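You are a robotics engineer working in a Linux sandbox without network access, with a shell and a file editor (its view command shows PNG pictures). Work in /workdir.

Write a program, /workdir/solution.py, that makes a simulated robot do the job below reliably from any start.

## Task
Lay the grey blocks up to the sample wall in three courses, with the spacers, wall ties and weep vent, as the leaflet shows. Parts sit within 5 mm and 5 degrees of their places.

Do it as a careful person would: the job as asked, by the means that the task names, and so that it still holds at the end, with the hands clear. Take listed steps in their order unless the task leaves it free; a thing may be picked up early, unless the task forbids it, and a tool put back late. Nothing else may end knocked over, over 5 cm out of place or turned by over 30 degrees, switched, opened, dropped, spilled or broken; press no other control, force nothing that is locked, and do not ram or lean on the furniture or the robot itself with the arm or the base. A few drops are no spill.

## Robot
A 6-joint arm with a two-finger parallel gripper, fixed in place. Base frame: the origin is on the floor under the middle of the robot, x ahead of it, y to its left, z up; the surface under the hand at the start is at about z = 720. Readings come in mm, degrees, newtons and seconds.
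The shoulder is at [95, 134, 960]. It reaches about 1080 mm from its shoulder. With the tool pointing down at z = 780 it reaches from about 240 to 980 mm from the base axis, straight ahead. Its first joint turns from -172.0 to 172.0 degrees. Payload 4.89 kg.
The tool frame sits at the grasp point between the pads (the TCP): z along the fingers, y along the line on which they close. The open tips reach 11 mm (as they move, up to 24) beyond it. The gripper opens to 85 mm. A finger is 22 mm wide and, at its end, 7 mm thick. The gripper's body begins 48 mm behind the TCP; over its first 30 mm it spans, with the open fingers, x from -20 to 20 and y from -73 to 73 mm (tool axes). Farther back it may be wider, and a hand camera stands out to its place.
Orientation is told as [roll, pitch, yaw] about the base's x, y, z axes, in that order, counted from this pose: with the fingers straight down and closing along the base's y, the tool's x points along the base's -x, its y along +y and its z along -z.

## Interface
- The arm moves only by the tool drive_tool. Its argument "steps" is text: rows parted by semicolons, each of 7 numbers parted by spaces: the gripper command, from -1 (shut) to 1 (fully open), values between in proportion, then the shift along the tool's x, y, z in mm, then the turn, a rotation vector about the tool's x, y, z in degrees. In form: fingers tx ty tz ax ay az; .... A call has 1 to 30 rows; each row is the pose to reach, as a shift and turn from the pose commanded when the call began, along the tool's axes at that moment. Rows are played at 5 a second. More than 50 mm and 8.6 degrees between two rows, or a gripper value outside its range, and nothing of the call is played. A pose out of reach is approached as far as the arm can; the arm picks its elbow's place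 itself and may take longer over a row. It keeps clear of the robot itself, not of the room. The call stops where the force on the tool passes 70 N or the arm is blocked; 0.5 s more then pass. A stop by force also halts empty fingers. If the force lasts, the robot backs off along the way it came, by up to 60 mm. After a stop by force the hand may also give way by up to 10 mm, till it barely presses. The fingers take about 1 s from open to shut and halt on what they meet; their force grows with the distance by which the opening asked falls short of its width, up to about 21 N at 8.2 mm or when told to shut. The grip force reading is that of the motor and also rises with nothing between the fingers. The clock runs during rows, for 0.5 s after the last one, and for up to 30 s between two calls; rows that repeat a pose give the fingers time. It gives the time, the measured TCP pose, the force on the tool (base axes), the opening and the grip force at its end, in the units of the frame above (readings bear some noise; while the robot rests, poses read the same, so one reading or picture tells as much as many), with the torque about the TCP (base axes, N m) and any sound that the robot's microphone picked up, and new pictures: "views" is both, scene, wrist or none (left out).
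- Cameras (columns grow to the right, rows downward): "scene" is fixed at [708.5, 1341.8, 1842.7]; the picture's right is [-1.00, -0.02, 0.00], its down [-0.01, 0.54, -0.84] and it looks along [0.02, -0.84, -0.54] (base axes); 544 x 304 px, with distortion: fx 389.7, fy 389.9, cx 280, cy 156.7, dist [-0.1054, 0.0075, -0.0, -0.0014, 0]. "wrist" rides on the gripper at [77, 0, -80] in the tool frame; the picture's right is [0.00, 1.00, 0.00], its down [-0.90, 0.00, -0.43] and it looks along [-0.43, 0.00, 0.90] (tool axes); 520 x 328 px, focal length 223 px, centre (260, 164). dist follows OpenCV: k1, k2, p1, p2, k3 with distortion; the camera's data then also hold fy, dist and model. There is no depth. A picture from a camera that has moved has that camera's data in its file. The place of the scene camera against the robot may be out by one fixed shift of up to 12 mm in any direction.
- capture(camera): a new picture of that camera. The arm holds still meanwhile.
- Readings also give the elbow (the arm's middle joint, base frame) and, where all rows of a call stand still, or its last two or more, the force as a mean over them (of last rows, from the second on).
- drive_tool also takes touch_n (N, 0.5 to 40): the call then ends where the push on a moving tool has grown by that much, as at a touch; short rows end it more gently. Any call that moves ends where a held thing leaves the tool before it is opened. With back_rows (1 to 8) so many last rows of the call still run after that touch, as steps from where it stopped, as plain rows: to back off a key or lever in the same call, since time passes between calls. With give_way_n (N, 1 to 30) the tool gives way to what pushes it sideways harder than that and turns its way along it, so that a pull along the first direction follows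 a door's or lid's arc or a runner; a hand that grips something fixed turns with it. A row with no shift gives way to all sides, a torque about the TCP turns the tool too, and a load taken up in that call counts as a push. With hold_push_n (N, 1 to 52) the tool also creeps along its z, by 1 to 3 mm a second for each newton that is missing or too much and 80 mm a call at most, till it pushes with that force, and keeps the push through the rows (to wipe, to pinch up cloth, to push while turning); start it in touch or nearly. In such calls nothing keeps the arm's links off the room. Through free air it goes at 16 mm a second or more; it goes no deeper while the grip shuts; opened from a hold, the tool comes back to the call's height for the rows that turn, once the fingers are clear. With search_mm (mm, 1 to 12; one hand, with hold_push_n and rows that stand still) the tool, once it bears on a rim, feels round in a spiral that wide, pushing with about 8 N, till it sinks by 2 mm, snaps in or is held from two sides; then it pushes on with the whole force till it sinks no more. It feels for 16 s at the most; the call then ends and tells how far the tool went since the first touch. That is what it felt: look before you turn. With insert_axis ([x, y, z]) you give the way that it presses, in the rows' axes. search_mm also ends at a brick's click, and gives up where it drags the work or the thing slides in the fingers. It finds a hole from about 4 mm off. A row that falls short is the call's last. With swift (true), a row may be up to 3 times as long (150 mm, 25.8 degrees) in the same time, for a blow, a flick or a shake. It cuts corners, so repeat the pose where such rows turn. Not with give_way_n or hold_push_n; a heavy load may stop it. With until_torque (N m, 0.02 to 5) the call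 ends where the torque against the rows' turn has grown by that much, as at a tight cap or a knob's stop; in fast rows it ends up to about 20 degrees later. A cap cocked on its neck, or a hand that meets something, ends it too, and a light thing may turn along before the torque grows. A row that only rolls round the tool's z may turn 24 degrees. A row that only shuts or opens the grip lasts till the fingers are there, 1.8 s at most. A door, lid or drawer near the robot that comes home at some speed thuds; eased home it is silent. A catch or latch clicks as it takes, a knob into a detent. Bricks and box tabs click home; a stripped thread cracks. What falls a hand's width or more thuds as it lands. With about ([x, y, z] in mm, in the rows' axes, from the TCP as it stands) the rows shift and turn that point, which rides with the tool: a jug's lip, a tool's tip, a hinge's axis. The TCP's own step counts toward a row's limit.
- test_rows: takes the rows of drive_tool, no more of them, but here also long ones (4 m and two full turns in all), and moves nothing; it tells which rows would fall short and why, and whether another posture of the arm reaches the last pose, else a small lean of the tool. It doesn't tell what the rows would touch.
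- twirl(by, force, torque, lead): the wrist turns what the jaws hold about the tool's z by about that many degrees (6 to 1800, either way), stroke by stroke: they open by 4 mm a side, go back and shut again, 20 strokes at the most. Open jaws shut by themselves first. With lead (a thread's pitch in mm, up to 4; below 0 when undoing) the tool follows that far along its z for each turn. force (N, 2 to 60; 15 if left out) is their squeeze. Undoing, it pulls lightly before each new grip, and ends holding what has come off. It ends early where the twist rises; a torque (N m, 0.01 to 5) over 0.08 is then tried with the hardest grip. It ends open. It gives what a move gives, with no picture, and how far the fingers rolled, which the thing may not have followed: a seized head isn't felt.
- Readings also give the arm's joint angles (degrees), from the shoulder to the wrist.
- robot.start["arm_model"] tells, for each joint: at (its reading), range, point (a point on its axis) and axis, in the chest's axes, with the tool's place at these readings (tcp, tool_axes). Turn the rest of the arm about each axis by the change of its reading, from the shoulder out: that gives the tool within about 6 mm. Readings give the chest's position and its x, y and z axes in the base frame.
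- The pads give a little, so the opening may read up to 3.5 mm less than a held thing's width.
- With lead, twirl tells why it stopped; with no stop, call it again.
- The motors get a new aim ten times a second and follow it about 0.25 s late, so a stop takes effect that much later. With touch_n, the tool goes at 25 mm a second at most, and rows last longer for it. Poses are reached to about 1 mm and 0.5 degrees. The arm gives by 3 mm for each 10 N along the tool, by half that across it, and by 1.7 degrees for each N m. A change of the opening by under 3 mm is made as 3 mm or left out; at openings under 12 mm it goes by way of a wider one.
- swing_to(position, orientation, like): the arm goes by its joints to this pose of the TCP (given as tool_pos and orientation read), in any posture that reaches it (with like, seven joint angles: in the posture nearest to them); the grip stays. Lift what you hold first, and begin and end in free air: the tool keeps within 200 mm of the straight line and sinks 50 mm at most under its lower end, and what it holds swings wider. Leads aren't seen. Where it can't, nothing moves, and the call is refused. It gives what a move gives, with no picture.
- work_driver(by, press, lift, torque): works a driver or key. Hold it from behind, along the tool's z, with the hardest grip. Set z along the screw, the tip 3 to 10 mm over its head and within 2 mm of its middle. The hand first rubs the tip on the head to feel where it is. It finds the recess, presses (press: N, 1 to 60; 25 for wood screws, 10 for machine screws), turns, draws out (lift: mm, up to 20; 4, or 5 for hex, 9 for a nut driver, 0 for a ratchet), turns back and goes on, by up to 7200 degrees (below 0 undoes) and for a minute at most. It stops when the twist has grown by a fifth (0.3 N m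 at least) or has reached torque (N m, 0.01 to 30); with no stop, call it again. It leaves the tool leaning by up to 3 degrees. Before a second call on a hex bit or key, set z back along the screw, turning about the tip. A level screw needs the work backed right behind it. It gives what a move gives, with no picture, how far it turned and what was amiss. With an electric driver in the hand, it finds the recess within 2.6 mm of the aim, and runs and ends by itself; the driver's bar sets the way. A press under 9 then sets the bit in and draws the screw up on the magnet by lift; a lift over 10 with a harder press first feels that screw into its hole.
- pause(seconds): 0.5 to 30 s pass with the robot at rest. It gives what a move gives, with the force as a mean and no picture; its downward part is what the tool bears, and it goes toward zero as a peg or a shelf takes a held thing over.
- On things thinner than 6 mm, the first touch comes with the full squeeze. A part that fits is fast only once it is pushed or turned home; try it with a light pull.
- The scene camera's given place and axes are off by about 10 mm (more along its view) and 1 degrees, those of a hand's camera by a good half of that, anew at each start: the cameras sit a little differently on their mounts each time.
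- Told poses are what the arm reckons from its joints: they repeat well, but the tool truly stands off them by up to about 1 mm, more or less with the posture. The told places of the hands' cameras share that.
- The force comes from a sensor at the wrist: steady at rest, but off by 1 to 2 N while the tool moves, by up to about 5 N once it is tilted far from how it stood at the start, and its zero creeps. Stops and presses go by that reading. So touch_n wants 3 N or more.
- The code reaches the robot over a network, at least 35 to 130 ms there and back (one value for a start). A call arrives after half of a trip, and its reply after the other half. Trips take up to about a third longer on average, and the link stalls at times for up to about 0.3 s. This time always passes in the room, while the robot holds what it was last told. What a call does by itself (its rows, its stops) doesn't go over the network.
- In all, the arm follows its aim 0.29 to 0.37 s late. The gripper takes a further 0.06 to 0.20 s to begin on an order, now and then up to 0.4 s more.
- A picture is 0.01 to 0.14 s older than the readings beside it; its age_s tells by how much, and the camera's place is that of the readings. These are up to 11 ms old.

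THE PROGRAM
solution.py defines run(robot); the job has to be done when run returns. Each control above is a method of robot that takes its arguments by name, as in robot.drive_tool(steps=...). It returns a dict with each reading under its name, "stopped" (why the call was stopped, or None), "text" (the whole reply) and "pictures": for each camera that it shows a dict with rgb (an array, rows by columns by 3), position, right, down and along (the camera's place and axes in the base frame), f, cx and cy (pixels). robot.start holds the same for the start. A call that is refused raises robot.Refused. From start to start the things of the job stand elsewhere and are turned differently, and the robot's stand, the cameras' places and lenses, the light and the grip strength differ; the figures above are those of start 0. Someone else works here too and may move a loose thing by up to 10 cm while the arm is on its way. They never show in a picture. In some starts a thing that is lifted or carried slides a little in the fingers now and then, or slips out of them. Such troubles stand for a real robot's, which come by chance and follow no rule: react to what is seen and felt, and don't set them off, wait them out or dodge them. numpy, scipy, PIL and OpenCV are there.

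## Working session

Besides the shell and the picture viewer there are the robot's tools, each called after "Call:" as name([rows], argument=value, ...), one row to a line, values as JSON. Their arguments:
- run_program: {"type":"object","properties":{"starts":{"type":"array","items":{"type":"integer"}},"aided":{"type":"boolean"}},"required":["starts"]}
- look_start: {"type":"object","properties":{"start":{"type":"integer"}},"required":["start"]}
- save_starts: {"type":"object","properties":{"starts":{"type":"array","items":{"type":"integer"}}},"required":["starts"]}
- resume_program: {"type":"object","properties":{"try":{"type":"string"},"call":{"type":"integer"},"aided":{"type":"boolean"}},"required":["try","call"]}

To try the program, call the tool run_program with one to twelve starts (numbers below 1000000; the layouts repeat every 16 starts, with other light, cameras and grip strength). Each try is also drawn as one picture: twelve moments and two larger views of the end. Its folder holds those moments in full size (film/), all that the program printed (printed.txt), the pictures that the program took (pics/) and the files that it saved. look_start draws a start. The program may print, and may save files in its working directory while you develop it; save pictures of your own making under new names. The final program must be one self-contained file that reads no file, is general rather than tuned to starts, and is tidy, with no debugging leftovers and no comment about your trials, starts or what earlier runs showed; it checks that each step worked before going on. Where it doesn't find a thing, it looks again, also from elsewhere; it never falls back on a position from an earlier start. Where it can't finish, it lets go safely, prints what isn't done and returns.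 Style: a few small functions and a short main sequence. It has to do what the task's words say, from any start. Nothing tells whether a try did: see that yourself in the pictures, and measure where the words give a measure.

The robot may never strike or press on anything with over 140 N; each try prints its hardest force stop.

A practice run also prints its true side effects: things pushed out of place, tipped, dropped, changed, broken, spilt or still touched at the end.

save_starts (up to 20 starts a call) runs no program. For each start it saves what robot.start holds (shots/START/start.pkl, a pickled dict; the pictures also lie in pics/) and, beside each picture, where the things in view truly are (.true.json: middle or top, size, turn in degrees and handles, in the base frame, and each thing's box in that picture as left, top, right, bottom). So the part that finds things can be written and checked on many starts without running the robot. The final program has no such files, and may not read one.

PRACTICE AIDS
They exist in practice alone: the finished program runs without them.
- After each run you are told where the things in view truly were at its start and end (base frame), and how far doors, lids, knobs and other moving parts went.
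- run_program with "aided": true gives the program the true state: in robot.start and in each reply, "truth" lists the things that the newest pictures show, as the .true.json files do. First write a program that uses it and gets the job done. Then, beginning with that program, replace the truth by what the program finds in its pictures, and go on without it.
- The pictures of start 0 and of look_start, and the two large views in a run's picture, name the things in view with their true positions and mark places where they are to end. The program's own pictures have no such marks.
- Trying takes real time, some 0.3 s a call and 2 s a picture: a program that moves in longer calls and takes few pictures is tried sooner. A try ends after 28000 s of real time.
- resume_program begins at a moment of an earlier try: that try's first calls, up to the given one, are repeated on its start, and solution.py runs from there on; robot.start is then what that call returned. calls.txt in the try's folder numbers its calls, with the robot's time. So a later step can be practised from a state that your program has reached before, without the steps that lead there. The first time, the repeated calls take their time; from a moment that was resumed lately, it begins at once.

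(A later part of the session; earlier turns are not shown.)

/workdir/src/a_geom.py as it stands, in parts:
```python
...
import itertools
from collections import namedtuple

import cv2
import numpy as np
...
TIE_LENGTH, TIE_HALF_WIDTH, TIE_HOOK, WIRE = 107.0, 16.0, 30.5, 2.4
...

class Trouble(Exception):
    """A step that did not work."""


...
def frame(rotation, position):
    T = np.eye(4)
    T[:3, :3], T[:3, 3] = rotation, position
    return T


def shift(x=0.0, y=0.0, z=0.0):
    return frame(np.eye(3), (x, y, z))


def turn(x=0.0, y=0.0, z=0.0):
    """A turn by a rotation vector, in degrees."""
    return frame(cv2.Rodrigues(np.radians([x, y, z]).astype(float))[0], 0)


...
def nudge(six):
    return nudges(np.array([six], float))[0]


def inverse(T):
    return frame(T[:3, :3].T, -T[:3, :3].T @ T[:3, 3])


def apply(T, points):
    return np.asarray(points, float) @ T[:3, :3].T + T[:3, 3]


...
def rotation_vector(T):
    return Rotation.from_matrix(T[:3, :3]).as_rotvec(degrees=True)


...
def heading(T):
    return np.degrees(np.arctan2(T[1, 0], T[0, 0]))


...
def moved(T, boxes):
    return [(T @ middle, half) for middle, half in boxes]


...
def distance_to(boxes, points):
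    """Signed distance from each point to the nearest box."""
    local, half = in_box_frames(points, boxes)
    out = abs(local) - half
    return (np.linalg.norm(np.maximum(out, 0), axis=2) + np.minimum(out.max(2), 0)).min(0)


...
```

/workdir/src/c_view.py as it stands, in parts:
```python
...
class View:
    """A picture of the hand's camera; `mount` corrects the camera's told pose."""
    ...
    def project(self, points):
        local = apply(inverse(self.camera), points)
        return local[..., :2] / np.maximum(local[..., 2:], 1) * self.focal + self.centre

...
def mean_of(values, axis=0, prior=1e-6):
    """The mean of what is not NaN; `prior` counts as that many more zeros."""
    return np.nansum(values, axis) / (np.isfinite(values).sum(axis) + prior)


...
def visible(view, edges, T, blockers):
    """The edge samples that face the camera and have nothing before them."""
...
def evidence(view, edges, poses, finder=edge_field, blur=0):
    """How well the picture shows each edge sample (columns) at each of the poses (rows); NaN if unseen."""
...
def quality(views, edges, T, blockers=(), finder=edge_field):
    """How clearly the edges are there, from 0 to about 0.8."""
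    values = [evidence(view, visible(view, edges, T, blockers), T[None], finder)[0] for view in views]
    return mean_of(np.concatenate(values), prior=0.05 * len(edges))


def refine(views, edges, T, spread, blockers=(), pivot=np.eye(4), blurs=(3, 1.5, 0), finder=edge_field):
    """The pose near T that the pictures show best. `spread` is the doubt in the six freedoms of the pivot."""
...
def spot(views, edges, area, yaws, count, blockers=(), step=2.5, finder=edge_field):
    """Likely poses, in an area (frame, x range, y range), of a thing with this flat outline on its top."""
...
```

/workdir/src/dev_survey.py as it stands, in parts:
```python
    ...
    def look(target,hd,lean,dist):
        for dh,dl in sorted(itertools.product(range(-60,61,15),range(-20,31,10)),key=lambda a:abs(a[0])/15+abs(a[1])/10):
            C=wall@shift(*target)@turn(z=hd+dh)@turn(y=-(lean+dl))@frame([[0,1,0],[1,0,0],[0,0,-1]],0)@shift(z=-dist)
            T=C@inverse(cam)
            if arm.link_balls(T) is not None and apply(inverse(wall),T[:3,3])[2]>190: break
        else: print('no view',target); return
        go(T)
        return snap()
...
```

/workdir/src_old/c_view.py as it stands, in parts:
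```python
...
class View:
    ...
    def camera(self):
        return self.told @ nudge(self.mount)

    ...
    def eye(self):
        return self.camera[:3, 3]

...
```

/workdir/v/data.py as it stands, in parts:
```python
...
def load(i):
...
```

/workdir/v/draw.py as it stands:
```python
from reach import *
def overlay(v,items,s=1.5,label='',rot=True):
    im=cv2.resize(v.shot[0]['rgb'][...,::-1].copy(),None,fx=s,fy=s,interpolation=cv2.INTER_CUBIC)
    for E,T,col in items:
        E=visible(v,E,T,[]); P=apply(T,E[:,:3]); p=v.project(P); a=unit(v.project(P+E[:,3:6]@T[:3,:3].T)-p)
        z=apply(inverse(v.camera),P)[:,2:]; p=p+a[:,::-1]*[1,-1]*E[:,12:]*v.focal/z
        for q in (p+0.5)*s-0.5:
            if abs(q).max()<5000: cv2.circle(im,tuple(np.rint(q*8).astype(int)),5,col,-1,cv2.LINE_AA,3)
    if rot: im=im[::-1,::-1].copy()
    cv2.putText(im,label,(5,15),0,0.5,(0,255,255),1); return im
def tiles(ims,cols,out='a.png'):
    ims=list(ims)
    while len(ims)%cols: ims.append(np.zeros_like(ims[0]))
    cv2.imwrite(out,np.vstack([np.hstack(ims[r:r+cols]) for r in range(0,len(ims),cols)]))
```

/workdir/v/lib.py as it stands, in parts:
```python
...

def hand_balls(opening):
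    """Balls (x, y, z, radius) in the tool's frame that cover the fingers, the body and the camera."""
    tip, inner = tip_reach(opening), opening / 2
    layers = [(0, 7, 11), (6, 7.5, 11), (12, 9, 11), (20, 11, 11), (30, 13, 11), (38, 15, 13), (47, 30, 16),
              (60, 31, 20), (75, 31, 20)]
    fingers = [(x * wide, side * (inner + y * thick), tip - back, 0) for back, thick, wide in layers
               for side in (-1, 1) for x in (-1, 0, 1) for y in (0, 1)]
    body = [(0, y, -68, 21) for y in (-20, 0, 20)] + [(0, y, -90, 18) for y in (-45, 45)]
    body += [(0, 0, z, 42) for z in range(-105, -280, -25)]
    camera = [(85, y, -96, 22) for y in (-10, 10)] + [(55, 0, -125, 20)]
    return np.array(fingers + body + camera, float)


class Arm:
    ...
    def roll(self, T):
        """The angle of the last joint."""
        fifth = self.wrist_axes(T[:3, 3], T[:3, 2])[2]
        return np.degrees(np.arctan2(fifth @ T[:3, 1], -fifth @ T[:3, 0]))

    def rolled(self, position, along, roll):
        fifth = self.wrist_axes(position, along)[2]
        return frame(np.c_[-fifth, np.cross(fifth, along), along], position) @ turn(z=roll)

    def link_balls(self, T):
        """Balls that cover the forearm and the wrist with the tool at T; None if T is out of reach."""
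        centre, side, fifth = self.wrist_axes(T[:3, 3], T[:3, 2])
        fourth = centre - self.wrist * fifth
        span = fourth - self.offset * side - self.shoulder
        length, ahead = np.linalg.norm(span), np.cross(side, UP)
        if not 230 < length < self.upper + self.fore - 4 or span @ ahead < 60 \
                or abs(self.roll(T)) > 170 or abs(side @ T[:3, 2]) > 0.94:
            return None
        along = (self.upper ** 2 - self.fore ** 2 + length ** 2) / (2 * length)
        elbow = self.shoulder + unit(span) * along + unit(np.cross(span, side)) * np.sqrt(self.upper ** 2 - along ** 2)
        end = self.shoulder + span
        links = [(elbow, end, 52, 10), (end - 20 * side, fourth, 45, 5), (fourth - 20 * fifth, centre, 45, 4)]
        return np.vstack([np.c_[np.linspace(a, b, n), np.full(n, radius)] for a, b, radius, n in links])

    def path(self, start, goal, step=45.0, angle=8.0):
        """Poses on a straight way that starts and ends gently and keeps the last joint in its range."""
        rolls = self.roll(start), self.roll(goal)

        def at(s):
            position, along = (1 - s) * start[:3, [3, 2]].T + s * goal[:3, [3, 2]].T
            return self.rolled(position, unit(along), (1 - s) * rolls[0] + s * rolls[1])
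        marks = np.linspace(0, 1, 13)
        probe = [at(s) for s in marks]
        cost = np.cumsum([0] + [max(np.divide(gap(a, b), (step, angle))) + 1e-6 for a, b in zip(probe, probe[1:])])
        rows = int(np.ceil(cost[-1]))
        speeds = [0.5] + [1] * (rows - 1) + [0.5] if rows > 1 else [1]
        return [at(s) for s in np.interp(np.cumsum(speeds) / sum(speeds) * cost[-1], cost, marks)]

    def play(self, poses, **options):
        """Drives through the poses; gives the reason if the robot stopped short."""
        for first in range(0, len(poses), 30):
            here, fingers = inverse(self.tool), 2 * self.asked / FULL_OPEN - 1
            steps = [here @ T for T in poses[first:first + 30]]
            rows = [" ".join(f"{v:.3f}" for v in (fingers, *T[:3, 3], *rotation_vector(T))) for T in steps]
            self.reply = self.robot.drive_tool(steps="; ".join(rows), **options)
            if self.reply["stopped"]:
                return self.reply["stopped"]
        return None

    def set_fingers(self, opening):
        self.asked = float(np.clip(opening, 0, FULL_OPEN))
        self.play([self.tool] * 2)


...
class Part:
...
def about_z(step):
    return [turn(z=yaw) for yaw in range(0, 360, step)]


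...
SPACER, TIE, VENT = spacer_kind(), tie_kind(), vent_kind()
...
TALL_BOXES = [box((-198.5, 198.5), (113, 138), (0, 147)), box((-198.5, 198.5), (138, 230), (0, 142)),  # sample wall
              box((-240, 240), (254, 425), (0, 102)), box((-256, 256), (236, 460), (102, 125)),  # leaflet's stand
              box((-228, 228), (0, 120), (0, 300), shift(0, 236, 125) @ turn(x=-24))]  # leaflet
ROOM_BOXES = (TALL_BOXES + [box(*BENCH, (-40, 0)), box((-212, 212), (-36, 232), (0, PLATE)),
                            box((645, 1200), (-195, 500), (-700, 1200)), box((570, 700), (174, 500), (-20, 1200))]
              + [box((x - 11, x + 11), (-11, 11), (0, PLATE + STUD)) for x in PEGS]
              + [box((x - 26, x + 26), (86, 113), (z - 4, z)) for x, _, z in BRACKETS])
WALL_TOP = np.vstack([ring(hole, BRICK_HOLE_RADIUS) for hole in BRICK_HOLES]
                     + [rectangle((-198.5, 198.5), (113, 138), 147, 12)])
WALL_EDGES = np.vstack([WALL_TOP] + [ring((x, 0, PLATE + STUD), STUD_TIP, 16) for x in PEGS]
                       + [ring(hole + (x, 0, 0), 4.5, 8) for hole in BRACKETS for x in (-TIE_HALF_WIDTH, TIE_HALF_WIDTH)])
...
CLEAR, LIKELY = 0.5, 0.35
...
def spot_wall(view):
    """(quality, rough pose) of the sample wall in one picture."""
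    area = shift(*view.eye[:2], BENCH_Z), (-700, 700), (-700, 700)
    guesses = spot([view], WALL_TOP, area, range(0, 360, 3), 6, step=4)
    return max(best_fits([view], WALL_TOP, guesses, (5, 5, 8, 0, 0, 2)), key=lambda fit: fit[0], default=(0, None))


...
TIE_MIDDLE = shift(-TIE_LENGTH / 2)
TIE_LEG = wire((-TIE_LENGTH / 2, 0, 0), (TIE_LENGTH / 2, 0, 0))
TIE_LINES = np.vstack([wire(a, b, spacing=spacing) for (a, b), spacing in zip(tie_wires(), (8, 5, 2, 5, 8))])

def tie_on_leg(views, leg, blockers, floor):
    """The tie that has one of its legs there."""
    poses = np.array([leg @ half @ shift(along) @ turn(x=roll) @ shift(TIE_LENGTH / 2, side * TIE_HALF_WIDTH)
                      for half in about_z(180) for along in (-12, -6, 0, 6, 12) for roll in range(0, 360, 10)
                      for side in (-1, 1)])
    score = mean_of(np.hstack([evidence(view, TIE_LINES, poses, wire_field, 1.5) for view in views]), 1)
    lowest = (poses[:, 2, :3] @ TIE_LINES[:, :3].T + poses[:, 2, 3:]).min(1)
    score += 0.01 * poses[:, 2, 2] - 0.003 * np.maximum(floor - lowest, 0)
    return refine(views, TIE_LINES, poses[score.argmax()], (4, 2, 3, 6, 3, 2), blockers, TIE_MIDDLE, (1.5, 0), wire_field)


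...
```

```bash
cd /workdir/v; cat > t5.py <<'EOF'
from draw import *
for i in map(int,sys.argv[1:]):
    d=load(i); w=d['wall']; V=d['views'][-10:]; bl=moved(w,TALL_BOXES); tr=list(d['truth'].values())
    print(i,'mount',d['mount'],'wall',w[:3,3],heading(w).round(2), 'f',V[0].focal, V[0].centre)
    for name,K in (('slim block',FULL),('slim half block',HALF),('joint spacer',SPACER)):
        out=[]
        for t in tr:
            if t['name']!=name: continue
            T0=shift(*t['centre'][:2],720)@turn(z=t['yaw'])
            T=refine(V,K.edges,T0,(1.5,1.5,2,0,0,1),bl,blurs=(1.5,0,0))
            if quality(V,K.edges,T,bl)>0.5: out.append(np.r_[apply(inverse(w),T0[:3,3])[:2],(T[:3,3]-T0[:3,3])@w[:3,:3]])
        out=np.array(out); print('   ',name,'mean',out[:,2:].mean(0),'sd',out[:,2:].std(0),'left',out[out[:,0]<0,2:].mean(0) if (out[:,0]<0).any() else '')
EOF
python3 t5.py 0 1 3 5 6 9 10 14 2>&1
```

```text
0 mount [-1.36 -3.27 13.56  0.    0.07 -0.82] wall [ 650.12 -232.31  719.61] -134.92 f 222.7 [259.5 163.5]
    slim block mean [-1.07 -1.25 -1.57] sd [0.3  0.47 0.34] left [-1.14 -1.22 -1.71]
    slim half block mean [-1.27 -1.28 -2.21] sd [0.01 0.37 0.48] left 
    joint spacer mean [-0.66 -1.29  0.7 ] sd [0.3  0.31 0.22] left [-0.74 -1.2   0.66]
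1 mount [ 4.93 -4.78  5.33  0.43  0.13 -0.18] wall [ 650.44 -235.36  719.85] -134.95 f 222.7 [259.5 163.5]
    slim block mean [ 1.21  1.84 -1.74] sd [0.51 0.57 0.34] left [ 1.15  2.09 -1.65]
    slim half block mean [ 1.39  1.05 -2.13] sd [0.27 0.2  0.05] left 
    joint spacer mean [1.31 1.44 0.28] sd [0.44 0.37 0.51] left [1.48 1.65 0.56]
3 mount [-0.32 -0.35  5.83  0.93 -0.19  0.08] wall [ 685.46 -197.06  720.11] -135.02 f 222.7 [259.5 163.5]
    slim block mean [-0.6  -1.27 -1.21] sd [0.56 0.57 0.41] left [-0.69 -1.13 -1.29]
    slim half block mean [ 0.   -1.4  -0.86] sd [0.24 0.04 0.11] left 
    joint spacer mean [-0.17 -1.13  0.9 ] sd [0.35 0.28 0.32] left [ 0.02 -0.98  0.57]
5 mount [ 0.97  5.43 -0.14 -0.32  0.5  -0.45] wall [ 615.43 -338.45  720.38] -134.93 f 222.7 [259.5 163.5]
    slim block mean [-1.05 -1.02 -0.78] sd [0.42 0.47 0.24] left [-1.23 -1.03 -0.78]
    slim half block mean [-0.1  -0.81 -0.9 ] sd [0.08 0.04 0.01] left 
    joint spacer mean [-0.43 -0.49  0.4 ] sd [0.34 0.27 0.41] left [-0.68 -0.52  0.55]
6 mount [ 0.38  1.05 -6.07 -0.29 -0.16  0.12] wall [574.81 195.95 719.92] -90.02 f 222.7 [259.5 163.5]
    slim block mean [-0.9  -0.09 -1.15] sd [0.32 0.38 0.26] left [-0.93 -0.24 -1.24]
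    slim half block mean [-1.44 -0.04 -1.07] sd [0.04 0.07 0.03] left 
    joint spacer mean [-0.88 -0.04  0.53] sd [0.37 0.16 0.2 ] left [-0.61 -0.01  0.61]
9 mount [ 1.03 -1.25  0.96  0.03  0.09 -0.05] wall [ 544.6  -269.79  720.5 ] -135.03 f 222.7 [259.5 163.5]
    slim block mean [ 0.39  1.2  -1.15] sd [0.4  0.67 0.36] left [ 0.3   1.46 -1.04]
    slim half block mean [ 1.32  0.28 -1.01] sd [0.16 0.03 0.21] left 
    joint spacer mean [0.9  1.18 0.73] sd [0.3  0.18 0.19] left [0.81 1.19 0.71]
10 mount [ 4.95 -3.26  4.92 -0.01  0.45  0.13] wall [ 403.85 -338.9   720.62] -135.01 f 222.7 [259.5 163.5]
    slim block mean [-1.21 -0.03 -0.76] sd [0.57 0.28 0.32] left [-1.49  0.07 -0.66]
    slim half block mean [-0.49 -0.25 -0.92] sd [0.06 0.03 0.25] left 
    joint spacer mean [-1.22  0.23  0.94] sd [0.33 0.27 0.4 ] left [-1.44  0.36  0.85]
14 mount [ 1.02  5.88 -5.79  0.24 -0.54  0.26] wall [ 650.9  -163.29  720.6 ] -134.98 f 222.7 [259.5 163.5]
    slim block mean [ 0.05  1.1  -0.45] sd [0.42 0.34 0.24] left [-0.07  1.16 -0.42]
    slim half block mean [ 0.53  0.71 -1.37] sd [0.62 0.29 0.3 ] left 
    joint spacer mean [0.18 1.   0.92] sd [0.24 0.17 0.34] left [0.28 1.14 1.15]
```

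```bash
cd /workdir/src
python3 - <<'EOF'
s=open('b_arm.py').read()
a=s.index("    def rolled("); b=s.index("    def link_balls(")
s=s[:a]+s[b:]
a=s.index("    def path("); b=s.index("    def play(")
s=s[:a]+'''    def clearance(self, T, opening, obstacles, load=np.zeros((0, 3))):
        """The room round the arm, the hand and the points that it carries, with the tool at T."""
        links = self.link_balls(T)
        if links is None:
            return -np.inf
        hand = np.vstack([hand_balls(opening), np.c_[load, np.zeros(len(load))]])
        balls = np.vstack([np.c_[apply(T, hand[:, :3]), hand[:, 3]], links])
        return (distance_to(obstacles, balls[:, :3]) - balls[:, 3]).min()

    def path(self, start, goal, step=40.0, angle=7.5):
        """A straight way that starts and ends gently, keeps level things level and the last joint in range."""
        *_, z, w = Rotation.from_matrix(goal[:3, :3] @ start[:3, :3].T).as_quat()
        yaw = 2 * np.degrees(np.arctan2(z, w))
        yaw += 360 * round((self.roll(start) - self.roll(goal) - yaw) / 360)
        swing, way = rotation_vector(turn(z=-yaw) @ goal @ inverse(start)), (goal - start)[:3, 3]
        rows = int(np.ceil(max(np.linalg.norm(way) / step, np.hypot(yaw, np.linalg.norm(swing)) / angle, 0.5)))
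        marks = np.r_[(np.arange(rows) + 0.5) / rows, 1, 1]
        return [frame((turn(z=s * yaw) @ turn(*s * swing) @ start)[:3, :3], start[:3, 3] + s * way) for s in marks]

'''+s[b:]
s=s.replace('''    def set_fingers(''','''    def move(self, goal, **options):
        return self.play(self.path(self.tool, goal), **options)

    def set_fingers(''')
s=s.replace("def hand_balls(","@lru_cache\ndef hand_balls(")
open('b_arm.py','w').write(s)
s=open('a_geom.py').read()
s=s.replace("from collections import namedtuple\n","from collections import namedtuple\nfrom functools import lru_cache\n")
s=s.replace('''class Trouble(Exception):
    """A step that did not work."""
''','''class Trouble(Exception):
    """A move that did not work; it may be tried again after a fresh look."""
''')
open('a_geom.py','w').write(s)

s=open('e_find.py').read()
a=s.index("def tie_on_leg(")
s=s[:a]+'''def tie_grade(views, T, blockers):
    return (quality(views, TIE_LINES, T, blockers, wire_field) + quality(views, TIE.edges, T, blockers)) / 2


def tie_on_leg(views, leg, blockers, floor):
    """(quality, pose) of the tie that has one of its legs there, with its loop towards the leg's -x."""
    poses = np.array([leg @ turn(x=roll) @ shift(TIE_LENGTH / 2 + along, side * TIE_HALF_WIDTH)
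                      for along in (-12, -6, 0, 6, 12) for roll in range(0, 360, 10) for side in (-1, 1)])
    score = mean_of(np.hstack([evidence(view, TIE_LINES, poses, wire_field, 1.5) for view in views]), 1)
    lowest = (poses[:, 2, :3] @ TIE_LINES[:, :3].T + poses[:, 2, 3:]).min(1)
    score += 0.01 * poses[:, 2, 2] - 0.003 * np.maximum(floor - lowest, 0)
    T = refine(views, TIE_LINES, poses[score.argmax()], (4, 2, 3, 6, 3, 2), blockers, TIE_MIDDLE, (1.5, 0), wire_field)
    return tie_grade(views, T, blockers), T


def find_ties(views, area, blockers, known, wanted, heights=(10, 22, 34)):
    floor, found = area[0][2, 3], []
    legs = [T @ shift(z=z) for z in heights
            for T in spot(views, TIE_LEG + z * np.eye(13)[2], area, range(0, 180, 5), 20, blockers, finder=wire_field)]
    for leg in sorted(legs, key=lambda T: -quality(views, TIE_LEG, T, blockers, wire_field))[:40]:
        if len(found) >= wanted:
            break
        if any(distance_to(part.boxes, apply(leg, TIE_LEG[:, :3])).mean() < 10 for part in known + found):
            continue
        leg = refine(views, TIE_LEG, leg, (8, 3, 8, 0, 10, 3), blockers, blurs=(1.5, 0), finder=wire_field)
        grade, T = max((tie_on_leg(views, leg @ half, blockers, floor) for half in about_z(180)), key=lambda fit: fit[0])
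        tie = Part(TIE, T)
        DEBUG.append((round(grade, 2), T))  #dev
        if grade > 0.42 and tie.points[:, 2].min() > floor - 12 \\
                and all(distance_to(part.boxes, tie.points).mean() > 10 for part in known + found):
            found.append(tie)
    return found


def calibrate(views, wall):
    """The wall's pose and the correction of the camera's mount, from views of it from several sides."""
    sightings = []
    for view in views:
        blockers = moved(wall, ROOM_BOXES)
        guesses = spot([view], WALL_TOP, (wall, (-300, 300), (-100, 300)), (-2, 0, 2), 1)
        for T in guesses:
            T = refine([view], WALL_EDGES, T, (3, 3, 8, 0.5, 0.5, 1), moved(T, TALL_BOXES), WALL_MIDDLE, (3, 1.5, 0, 0))
            edges = visible(view, WALL_EDGES, T, moved(T, TALL_BOXES))
            edges = edges[evidence(view, edges, T[None])[0] > 0.4]
            if quality([view], WALL_EDGES, T, moved(T, TALL_BOXES)) > LIKELY:
                sightings.append((view, edges[:, :3], view.project(apply(T, edges[:, :3]))))
    return sightings
DEBUG=[]  #dev
'''
open('e_find.py','w').write(s)
EOF
cat a_geom.py b_arm.py c_view.py d_things.py e_find.py > ../v/lib.py
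cd ../v; cat > t6.py <<'EOF'
from draw import *
import lib
WALL_MIDDLE=shift(0,120,100)
def sighting(view, wall):
    blockers=moved(wall,TALL_BOXES)
    T=refine([view],WALL_EDGES,wall,(8,8,8,0,0,1),blockers,WALL_MIDDLE,(6,3,1.5))
    T=refine([view],WALL_EDGES,T,(1.5,1.5,2,0.5,0.5,0.5),moved(T,TALL_BOXES),WALL_MIDDLE,(1.5,0,0))
    edges=visible(view,WALL_EDGES,T,moved(T,TALL_BOXES))
    points=edges[evidence(view,edges,T[None])[0]>0.4,:3]
    return quality([view],WALL_EDGES,T,moved(T,TALL_BOXES)),points,view.project(apply(T,points))
def calibrate(views,wall):
    x=np.zeros(10)
    def placed(x): return wall@shift(*x[6:9])@turn(z=x[9])
    for _ in range(2):
        views=[View(*v.shot,x[:6]) for v in views]
        seen=[(v,*sighting(v,placed(x))) for v in views]
        print('    ',[round(float(s[1]),2) for s in seen],end='')
        seen=[s for s in seen if s[1]>0.4]
        def misfit(x):
            return np.concatenate([(v.project(apply(v.camera@inverse(v.told@nudge(x[:6]))@placed(x),p))-px).ravel() for v,_,p,px in seen]+[x[:3]/10,x[3:6]])
        r=least_squares(misfit,x,loss='soft_l1',f_scale=0.4); x=r.x
        print(x[:6],np.median(abs(r.fun)).round(2))
    return placed(x),x[:6]
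for i in map(int,sys.argv[1:]):
    d=load(i); t=time.time()
    V=[View(*v.shot,np.zeros(6)) for v in d['views']]
    for k in range(len(V)-17):
        q,w=spot_wall(V[k]); print(i,'spot',k,round(q,2),(inverse(d['wall'])@w)[:3,3].round(),round(heading(inverse(d['wall'])@w)),round(time.time()-t,1))
    w2,m=calibrate(V[-17:-10],w if q>0.4 else d['wall']@shift(8,-8,5))
    print('   diff mount',m-d['mount'],'wall',(inverse(d['wall'])@w2)[:3,3],round(heading(w2),2),round(time.time()-t,1))
EOF
python3 t6.py 0 1 2 3 4 5 6 7 8 9 10 11 13 14 15
```

```text
0 spot 0 0.71 [ 2. -7. 13.] -1 1.6
0 spot 1 0.78 [ 3. -8. 10.] -1 2.7
     [0.75, 0.72, 0.74, 0.72, 0.73, 0.74, 0.71][-1.35 -3.22 13.29  0.    0.06 -0.87] 0.11
     [0.76, 0.72, 0.74, 0.72, 0.73, 0.74, 0.73][-1.34 -3.2  13.38  0.01  0.06 -0.87] 0.1
   diff mount [ 0.02  0.07 -0.18  0.01 -0.01 -0.05] wall [ 0.1  -0.07  0.08] -134.87 5.6
1 spot 0 0.73 [ 0.  5. 11.] -1 1.3
1 spot 1 0.76 [ 5.  5. 11.] 0 2.6
     [0.67, 0.68, 0.67, 0.68, 0.7, 0.7, 0.65][ 5.45 -4.82  5.09  0.42  0.02 -0.19] 0.14
     [0.69, 0.67, 0.68, 0.7, 0.7, 0.7, 0.68][ 5.47 -4.8   5.28  0.43  0.02 -0.18] 0.13
   diff mount [ 0.54 -0.02 -0.05  0.   -0.11  0.  ] wall [-0.05 -0.13  0.09] -134.97 5.7
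2 spot 0 0.78 [  1. -10.   6.] 0 1.2
2 spot 1 0.79 [ -4. -13.   4.] 0 2.4
     [0.72, 0.71, 0.74, 0.7, 0.71, 0.72, 0.7][-3.94  0.18 11.49 -0.51 -0.44 -0.51] 0.1
     [0.74, 0.71, 0.74, 0.7, 0.71, 0.72, 0.7][-3.89  0.17 11.52 -0.51 -0.45 -0.5 ] 0.1
   diff mount [ 0.06 -0.07 -0.14 -0.01 -0.01 -0.08] wall [ 0.06 -0.06  0.06] -134.85 5.6
3 spot 0 0.66 [ 0. -4. 19.] -1 1.2
3 spot 1 0.69 [-1.  2. 11.] 0 2.3
     [0.65, 0.63, 0.65, 0.57, 0.62, 0.65, 0.62][-0.61 -0.25  5.57  0.94 -0.14  0.1 ] 0.12
     [0.66, 0.63, 0.65, 0.58, 0.62, 0.65, 0.62][-0.62 -0.27  5.59  0.93 -0.14  0.1 ] 0.11
   diff mount [-0.3   0.08 -0.24  0.01  0.05  0.02] wall [ 0.07 -0.3   0.3 ] -135.01 5.2
4 spot 0 0.77 [-2.  4. -7.] 1 1.2
4 spot 1 0.78 [-1.  3. -6.] 0 2.5
     [0.73, 0.71, 0.73, 0.69, 0.72, 0.74, 0.7][ 1.79 -4.84 -6.13 -0.5  -0.2   0.18] 0.1
     [0.74, 0.72, 0.73, 0.71, 0.72, 0.74, 0.7][ 1.74 -4.8  -6.17 -0.49 -0.19  0.18] 0.1
   diff mount [-0.39  0.29 -0.48  0.05  0.08  0.01] wall [ 0.02 -0.02  0.34] -135.02 5.5
5 spot 0 0.56 [12. -3. -3.] 0 1.2
5 spot 1 0.65 [10. -6. -4.] 0 2.4
     [0.59, 0.62, 0.62, 0.57, 0.61, 0.62, 0.58][ 0.86  5.35 -0.67 -0.33  0.51 -0.46] 0.13
     [0.61, 0.62, 0.63, 0.58, 0.61, 0.63, 0.61][ 0.83  5.4  -0.6  -0.32  0.51 -0.48] 0.13
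   diff mount [-0.14 -0.04 -0.46 -0.01  0.01 -0.03] wall [ 0.12 -0.33  0.45] -134.88 5.6
6 spot 0 0.79 [-1. -1. -7.] 0 1.3
6 spot 1 0.79 [-0. -0. -6.] 0 2.5
6 spot 2 0.25 [577. 455.   2.] 67 3.7
6 spot 3 0.77 [-1. -1. -7.] 0 5.0
     [0.74, 0.75, 0.75, 0.68, 0.74, 0.76, 0.72][ 0.12  1.14 -6.3  -0.27 -0.11  0.1 ] 0.1
     [0.75, 0.76, 0.75, 0.69, 0.74, 0.76, 0.73][ 0.05  1.16 -6.25 -0.27 -0.09  0.11] 0.09
   diff mount [-0.32  0.11 -0.18  0.02  0.06 -0.01] wall [0.01 0.02 0.12] -90.0 8.1
7 spot 0 0.59 [  7. -11.   7.] 0 1.1
7 spot 1 0.76 [ 11. -10.   3.] 0 2.2
     [0.71, 0.73, 0.75, 0.67, 0.73, 0.73, 0.67][ 0.44  7.49  7.98 -0.22  0.03  0.09] 0.09
     [0.74, 0.73, 0.75, 0.7, 0.73, 0.74, 0.72][ 0.47  7.55  8.11 -0.2   0.03  0.08] 0.08
   diff mount [ 0.29  0.1  -0.23  0.02 -0.05 -0.02] wall [-0.08 -0.    0.18] -134.94 5.2
8 spot 0 0.74 [-3. -8.  7.] 0 1.3
8 spot 1 0.79 [-3. -9.  6.] 0 2.5
     [0.75, 0.73, 0.76, 0.71, 0.72, 0.75, 0.72][-2.63 -0.18 11.8  -0.05 -0.67  0.01] 0.14
     [0.76, 0.72, 0.76, 0.71, 0.72, 0.75, 0.72][-2.61 -0.19 11.71 -0.06 -0.67  0.04] 0.14
   diff mount [-0.21  0.01 -0.27 -0.01  0.04  0.04] wall [-0.08 -0.06  0.23] -135.0 5.8
9 spot 0 0.77 [1. 1. 2.] 0 1.4
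9 spot 1 0.78 [1. 1. 2.] 0 2.6
     [0.73, 0.7, 0.73, 0.7, 0.69, 0.72, 0.69][ 1.   -1.43  0.81 -0.02  0.09 -0.05] 0.15
     [0.73, 0.7, 0.73, 0.71, 0.69, 0.71, 0.69][ 0.96 -1.4   0.78 -0.01  0.1  -0.05] 0.14
   diff mount [-0.07 -0.15 -0.18 -0.04  0.01  0.  ] wall [-0.04 -0.11  0.17] -135.04 5.8
10 spot 0 0.68 [6. 6. 6.] 0 1.3
10 spot 1 0.72 [10. -1.  4.] 0 2.5
     [0.66, 0.65, 0.67, 0.6, 0.65, 0.67, 0.62][ 4.76 -3.01  4.73  0.04  0.47  0.27] 0.18
     [0.67, 0.64, 0.67, 0.62, 0.65, 0.67, 0.63][ 4.7  -3.04  4.71  0.03  0.48  0.22] 0.17
   diff mount [-0.25  0.22 -0.21  0.04  0.03  0.09] wall [-0.09 -0.29  0.22] -135.12 5.4
11 spot 0 0.72 [204.   1.  -7.] 0 1.2
11 spot 1 0.75 [ 0.  4. -9.] 0 2.6
     [0.72, 0.68, 0.73, 0.68, 0.73, 0.71, 0.68][-1.71 -2.04 -9.3  -0.4   0.34 -0.2 ] 0.12
     [0.73, 0.7, 0.74, 0.71, 0.73, 0.72, 0.69][-1.73 -2.03 -9.3  -0.4   0.34 -0.2 ] 0.13
   diff mount [-0.25  0.11 -0.09  0.02  0.04 -0.01] wall [ 0.01 -0.05  0.15] -135.0 5.5
13 spot 0 0.73 [ -0.  -1. -11.] 0 1.3
13 spot 1 0.78 [ -1.   3. -11.] 0 2.6
     [0.72, 0.63, 0.66, 0.65, 0.75, 0.75, 0.66][ 1.38  7.58 -9.88  0.37 -0.2   0.26] 0.1
     [0.76, 0.66, 0.69, 0.7, 0.75, 0.75, 0.73][ 1.39  7.58 -9.97  0.36 -0.2   0.27] 0.09
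   diff mount [ 0.28  0.12 -0.36  0.02 -0.05  0.1 ] wall [-0.19  0.    0.33] -135.02 5.7
14 spot 0 0.76 [-3. -3. -7.] 0 1.3
14 spot 1 0.77 [-5. -1. -7.] 0 2.6
     [0.73, 0.68, 0.71, 0.68, 0.75, 0.74, 0.7][ 0.85  5.85 -5.99  0.25 -0.5   0.14] 0.11
     [0.74, 0.69, 0.72, 0.72, 0.74, 0.75, 0.73][ 0.91  5.86 -6.08  0.24 -0.51  0.17] 0.11
   diff mount [-0.11 -0.02 -0.3  -0.    0.03 -0.1 ] wall [ 0.13 -0.    0.34] -134.89 5.7
15 spot 0 0.68 [-195.   -9.    9.] 1 1.2
15 spot 1 0.76 [ 8. -7.  5.] 1 2.2
     [0.71, 0.74, 0.74, 0.72, 0.72, 0.72, 0.69][ 2.79  5.1  10.82  0.1   0.01  0.61] 0.1
     [0.75, 0.73, 0.74, 0.73, 0.72, 0.72, 0.73][ 2.75  5.14 10.92  0.12  0.01  0.6 ] 0.09
   diff mount [-0.    0.42 -0.18  0.09 -0.   -0.01] wall [ 0.   -0.08  0.18] -135.02 5.0
```

```bash
cd /workdir; ls; wc -l src/*.py; cat src/a_geom.py src/b_arm.py
```

```text
pics
runs
shots
solution.py
src
src_old
start0
v
  138 src/a_geom.py
  116 src/b_arm.py
  194 src/c_view.py
  119 src/d_things.py
   45 src/dev_phys.py
   41 src/dev_survey.py
  111 src/e_find.py
  764 total
"""Builds the block leaf of a cavity wall, step by step as the leaflet shows.

Poses are 4 x 4 matrices in the base frame, in mm. The wall's frame lies on the bench top under the
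middle of the row of pegs: x runs along the wall, y towards the sample wall, z up.
"""
import itertools
from collections import namedtuple
from functools import lru_cache

import cv2
import numpy as np
from scipy.ndimage import maximum_filter
from scipy.optimize import least_squares
from scipy.signal import fftconvolve
from scipy.spatial.transform import Rotation

BENCH_Z = 720.0
PLATE = 8.0
BLOCK_WIDTH, BLOCK_HEIGHT, JOINT = 56.0, 57.15, 9.5
COURSE = BLOCK_HEIGHT + JOINT
PITCH = 101.6
HOLE_RADIUS, STUD, STUD_TIP, FLANGE = 14.0, 14.0, 10.4, 25.0
PEGS = PITCH * np.array([-1.5, -0.5, 0.5, 1.5])
BRICK_HOLES = np.array([[x, 183.8, 142.0] for x in (-156.6, -101.6, -46.6, 46.6, 101.6, 156.6)])
BRICK_HOLE_RADIUS = 17.0
BRACKETS = np.array([[-PITCH, 94.7, PLATE + BLOCK_HEIGHT], [PITCH, 94.7, PLATE + BLOCK_HEIGHT],
                     [0.0, 94.7, PLATE + BLOCK_HEIGHT + COURSE]])
TIE_LENGTH, TIE_HALF_WIDTH, TIE_HOOK, WIRE = 107.0, 16.0, 30.5, 2.4
VENT_SIZE = np.array([68.0, 7.0, 62.5])
FULL_OPEN = 85.0
UP = np.array([0.0, 0.0, 1.0])
DOWNWARD = np.diag([-1.0, 1.0, -1.0])


class Trouble(Exception):
    """A move that did not work; it may be tried again after a fresh look."""


# ---------------------------------------------------------------- geometry

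def frame(rotation, position):
    T = np.eye(4)
    T[:3, :3], T[:3, 3] = rotation, position
    return T


def shift(x=0.0, y=0.0, z=0.0):
    return frame(np.eye(3), (x, y, z))


def turn(x=0.0, y=0.0, z=0.0):
    """A turn by a rotation vector, in degrees."""
    return frame(cv2.Rodrigues(np.radians([x, y, z]).astype(float))[0], 0)


def nudges(rows):
    """Poses from rows of three shifts and a rotation vector."""
    poses = np.tile(np.eye(4), (len(rows), 1, 1))
    poses[:, :3, :3], poses[:, :3, 3] = Rotation.from_rotvec(rows[:, 3:], degrees=True).as_matrix(), rows[:, :3]
    return poses


def nudge(six):
    return nudges(np.array([six], float))[0]


def inverse(T):
    return frame(T[:3, :3].T, -T[:3, :3].T @ T[:3, 3])


def apply(T, points):
    return np.asarray(points, float) @ T[:3, :3].T + T[:3, 3]


def unit(v):
    return v / (np.linalg.norm(v, axis=-1, keepdims=True) + 1e-12)


def rotation_vector(T):
    return Rotation.from_matrix(T[:3, :3]).as_rotvec(degrees=True)


def gap(A, B):
    """Distance and angle between two poses."""
    return np.linalg.norm(A[:3, 3] - B[:3, 3]), np.linalg.norm(rotation_vector(inverse(A) @ B))


def heading(T):
    return np.degrees(np.arctan2(T[1, 0], T[0, 0]))


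def tilt(T):
    return np.degrees(np.arccos(np.clip(abs(T[2, 2]), 0, 1)))


def circle(count):
    angle = np.linspace(0, 2 * np.pi, count, endpoint=False)
    return np.c_[np.cos(angle), np.sin(angle), 0 * angle]


def box(x, y, z, T=np.eye(4)):
    """A box as (pose of its middle, half sizes), from its three ranges in the frame T."""
    low, high = np.array([x, y, z], float).T
    return T @ shift(*(low + high) / 2), abs(high - low) / 2


def moved(T, boxes):
    return [(T @ middle, half) for middle, half in boxes]


def corners(one_box):
    middle, half = one_box
    return apply(middle, half * np.array(list(itertools.product((-1, 1), repeat=3))))


def in_box_frames(points, boxes):
    middles = np.array([middle for middle, _ in boxes])
    local = (points[None] - middles[:, None, :3, 3]) @ middles[:, :3, :3]
    return local, np.array([half for _, half in boxes])[:, None]


def distance_to(boxes, points):
    """Signed distance from each point to the nearest box."""
    local, half = in_box_frames(points, boxes)
    out = abs(local) - half
    return (np.linalg.norm(np.maximum(out, 0), axis=2) + np.minimum(out.max(2), 0)).min(0)


def hidden_by(boxes, points, eye):
    """Which points have a box between them and the eye."""
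    if not boxes or not len(points):
        return np.zeros(len(points), bool)
    start, half = in_box_frames(points + 3 * unit(eye - points), boxes)
    ray = in_box_frames(eye[None], boxes)[0] - start + 1e-9
    a, b = (-half - start) / ray, (half - start) / ray
    enter, leave = np.minimum(a, b).max(2), np.maximum(a, b).min(2)
    return (np.maximum(enter, 0) < np.minimum(leave, 1)).any(0)


# ---------------------------------------------------------------- the arm

def tip_reach(opening):
    """How far the fingertips stand beyond the TCP; the linkage pushes them out as they shut."""
    return np.sqrt(57.5 ** 2 - (opening / 2 - 5.7) ** 2) - 33.0


def finger_boxes(opening, margin=0.0):
    tip, inner, m = tip_reach(opening), opening / 2, margin
    return [box((-w - m, w + m), (side * (inner - m), side * (inner + thick + m)), (tip - back, tip - front + m))
            for side in (-1, 1) for w, thick, front, back in ((11, 7, 1, 40), (7, 13, 4, 45), (13, 27, 44, 90))]


@lru_cache
def hand_balls(opening):
    """Balls (x, y, z, radius) in the tool's frame that cover the fingers, the body and the camera."""
    tip, inner = tip_reach(opening), opening / 2
    layers = [(0, 7, 11), (6, 7.5, 11), (12, 9, 11), (20, 11, 11), (30, 13, 11), (38, 15, 13), (47, 30, 16),
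              (60, 31, 20), (75, 31, 20)]
    fingers = [(x * wide, side * (inner + y * thick), tip - back, 0) for back, thick, wide in layers
               for side in (-1, 1) for x in (-1, 0, 1) for y in (0, 1)]
    body = [(0, y, -68, 21) for y in (-20, 0, 20)] + [(0, y, -90, 18) for y in (-45, 45)]
    body += [(0, 0, z, 42) for z in range(-105, -280, -25)]
    camera = [(85, y, -96, 22) for y in (-10, 10)] + [(55, 0, -125, 20)]
    return np.array(fingers + body + camera, float)


class Arm:
    """Kinematics and straight moves."""

    def __init__(self, robot):
        self.robot, self.reply, self.asked = robot, robot.start, FULL_OPEN
        model = robot.start["arm_model"]
        point, side = np.array(model["point"]), np.array(model["axis"][1])
        self.shoulder = point[0] + robot.start["chest position"]
        flat = point - np.outer((point - point[0]) @ side, side)
        self.upper, self.fore = np.linalg.norm(flat[3] - flat[1]), np.linalg.norm(flat[4] - flat[3])
        self.offset = (point[5] - point[0]) @ side
        self.wrist = abs((point[6] - point[5]) @ model["axis"][5])
        self.hand = abs((model["tcp"] - point[5]) @ model["axis"][6])

    @property
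    def tool(self):
        rotation = Rotation.from_euler("xyz", self.reply["orientation"], degrees=True).as_matrix()
        return frame(rotation @ DOWNWARD, self.reply["tool_pos"])

    @property
    def opening(self):
        return self.reply["opening"]

    def wrist_axes(self, position, along):
        """The wrist's centre, the axis of the elbow and the axis of the fifth joint."""
        centre = position - self.hand * along
        x, y, _ = centre - self.shoulder
        swing = np.arctan2(y, x) - np.arcsin(min(1, self.offset / np.hypot(x, y)))
        side = np.array([-np.sin(swing), np.cos(swing), 0])
        return centre, side, unit(np.cross(along, side))

    def roll(self, T):
        """The angle of the last joint."""
        fifth = self.wrist_axes(T[:3, 3], T[:3, 2])[2]
        return np.degrees(np.arctan2(fifth @ T[:3, 1], -fifth @ T[:3, 0]))

    def link_balls(self, T):
        """Balls that cover the forearm and the wrist with the tool at T; None if T is out of reach."""
        centre, side, fifth = self.wrist_axes(T[:3, 3], T[:3, 2])
        fourth = centre - self.wrist * fifth
        span = fourth - self.offset * side - self.shoulder
        length, ahead = np.linalg.norm(span), np.cross(side, UP)
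        if not 230 < length < self.upper + self.fore - 4 or span @ ahead < 60 \
                or abs(self.roll(T)) > 170 or abs(side @ T[:3, 2]) > 0.94:
            return None
        along = (self.upper ** 2 - self.fore ** 2 + length ** 2) / (2 * length)
        elbow = self.shoulder + unit(span) * along + unit(np.cross(span, side)) * np.sqrt(self.upper ** 2 - along ** 2)
        end = self.shoulder + span
        links = [(elbow, end, 52, 10), (end - 20 * side, fourth, 45, 5), (fourth - 20 * fifth, centre, 45, 4)]
        return np.vstack([np.c_[np.linspace(a, b, n), np.full(n, radius)] for a, b, radius, n in links])

    def clearance(self, T, opening, obstacles, load=np.zeros((0, 3))):
        """The room round the arm, the hand and the points that it carries, with the tool at T."""
        links = self.link_balls(T)
        if links is None:
            return -np.inf
        hand = np.vstack([hand_balls(opening), np.c_[load, np.zeros(len(load))]])
        balls = np.vstack([np.c_[apply(T, hand[:, :3]), hand[:, 3]], links])
        return (distance_to(obstacles, balls[:, :3]) - balls[:, 3]).min()

    def path(self, start, goal, step=40.0, angle=7.5):
        """A straight way that starts and ends gently, keeps level things level and the last joint in range."""
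        *_, z, w = Rotation.from_matrix(goal[:3, :3] @ start[:3, :3].T).as_quat()
        yaw = 2 * np.degrees(np.arctan2(z, w))
        yaw += 360 * round((self.roll(start) - self.roll(goal) - yaw) / 360)
        swing, way = rotation_vector(turn(z=-yaw) @ goal @ inverse(start)), (goal - start)[:3, 3]
        rows = int(np.ceil(max(np.linalg.norm(way) / step, np.hypot(yaw, np.linalg.norm(swing)) / angle, 0.5)))
        marks = np.r_[(np.arange(rows) + 0.5) / rows, 1, 1]
        return [frame((turn(z=s * yaw) @ turn(*s * swing) @ start)[:3, :3], start[:3, 3] + s * way) for s in marks]

    def play(self, poses, **options):
        """Drives through the poses; gives the reason if the robot stopped short."""
        for first in range(0, len(poses), 30):
            here, fingers = inverse(self.tool), 2 * self.asked / FULL_OPEN - 1
            steps = [here @ T for T in poses[first:first + 30]]
            rows = [" ".join(f"{v:.3f}" for v in (fingers, *T[:3, 3], *rotation_vector(T))) for T in steps]
            self.reply = self.robot.drive_tool(steps="; ".join(rows), **options)
            if self.reply["stopped"]:
                return self.reply["stopped"]
        return None

    def move(self, goal, **options):
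        return self.play(self.path(self.tool, goal), **options)

    def set_fingers(self, opening):
        self.asked = float(np.clip(opening, 0, FULL_OPEN))
        self.play([self.tool] * 2)
```

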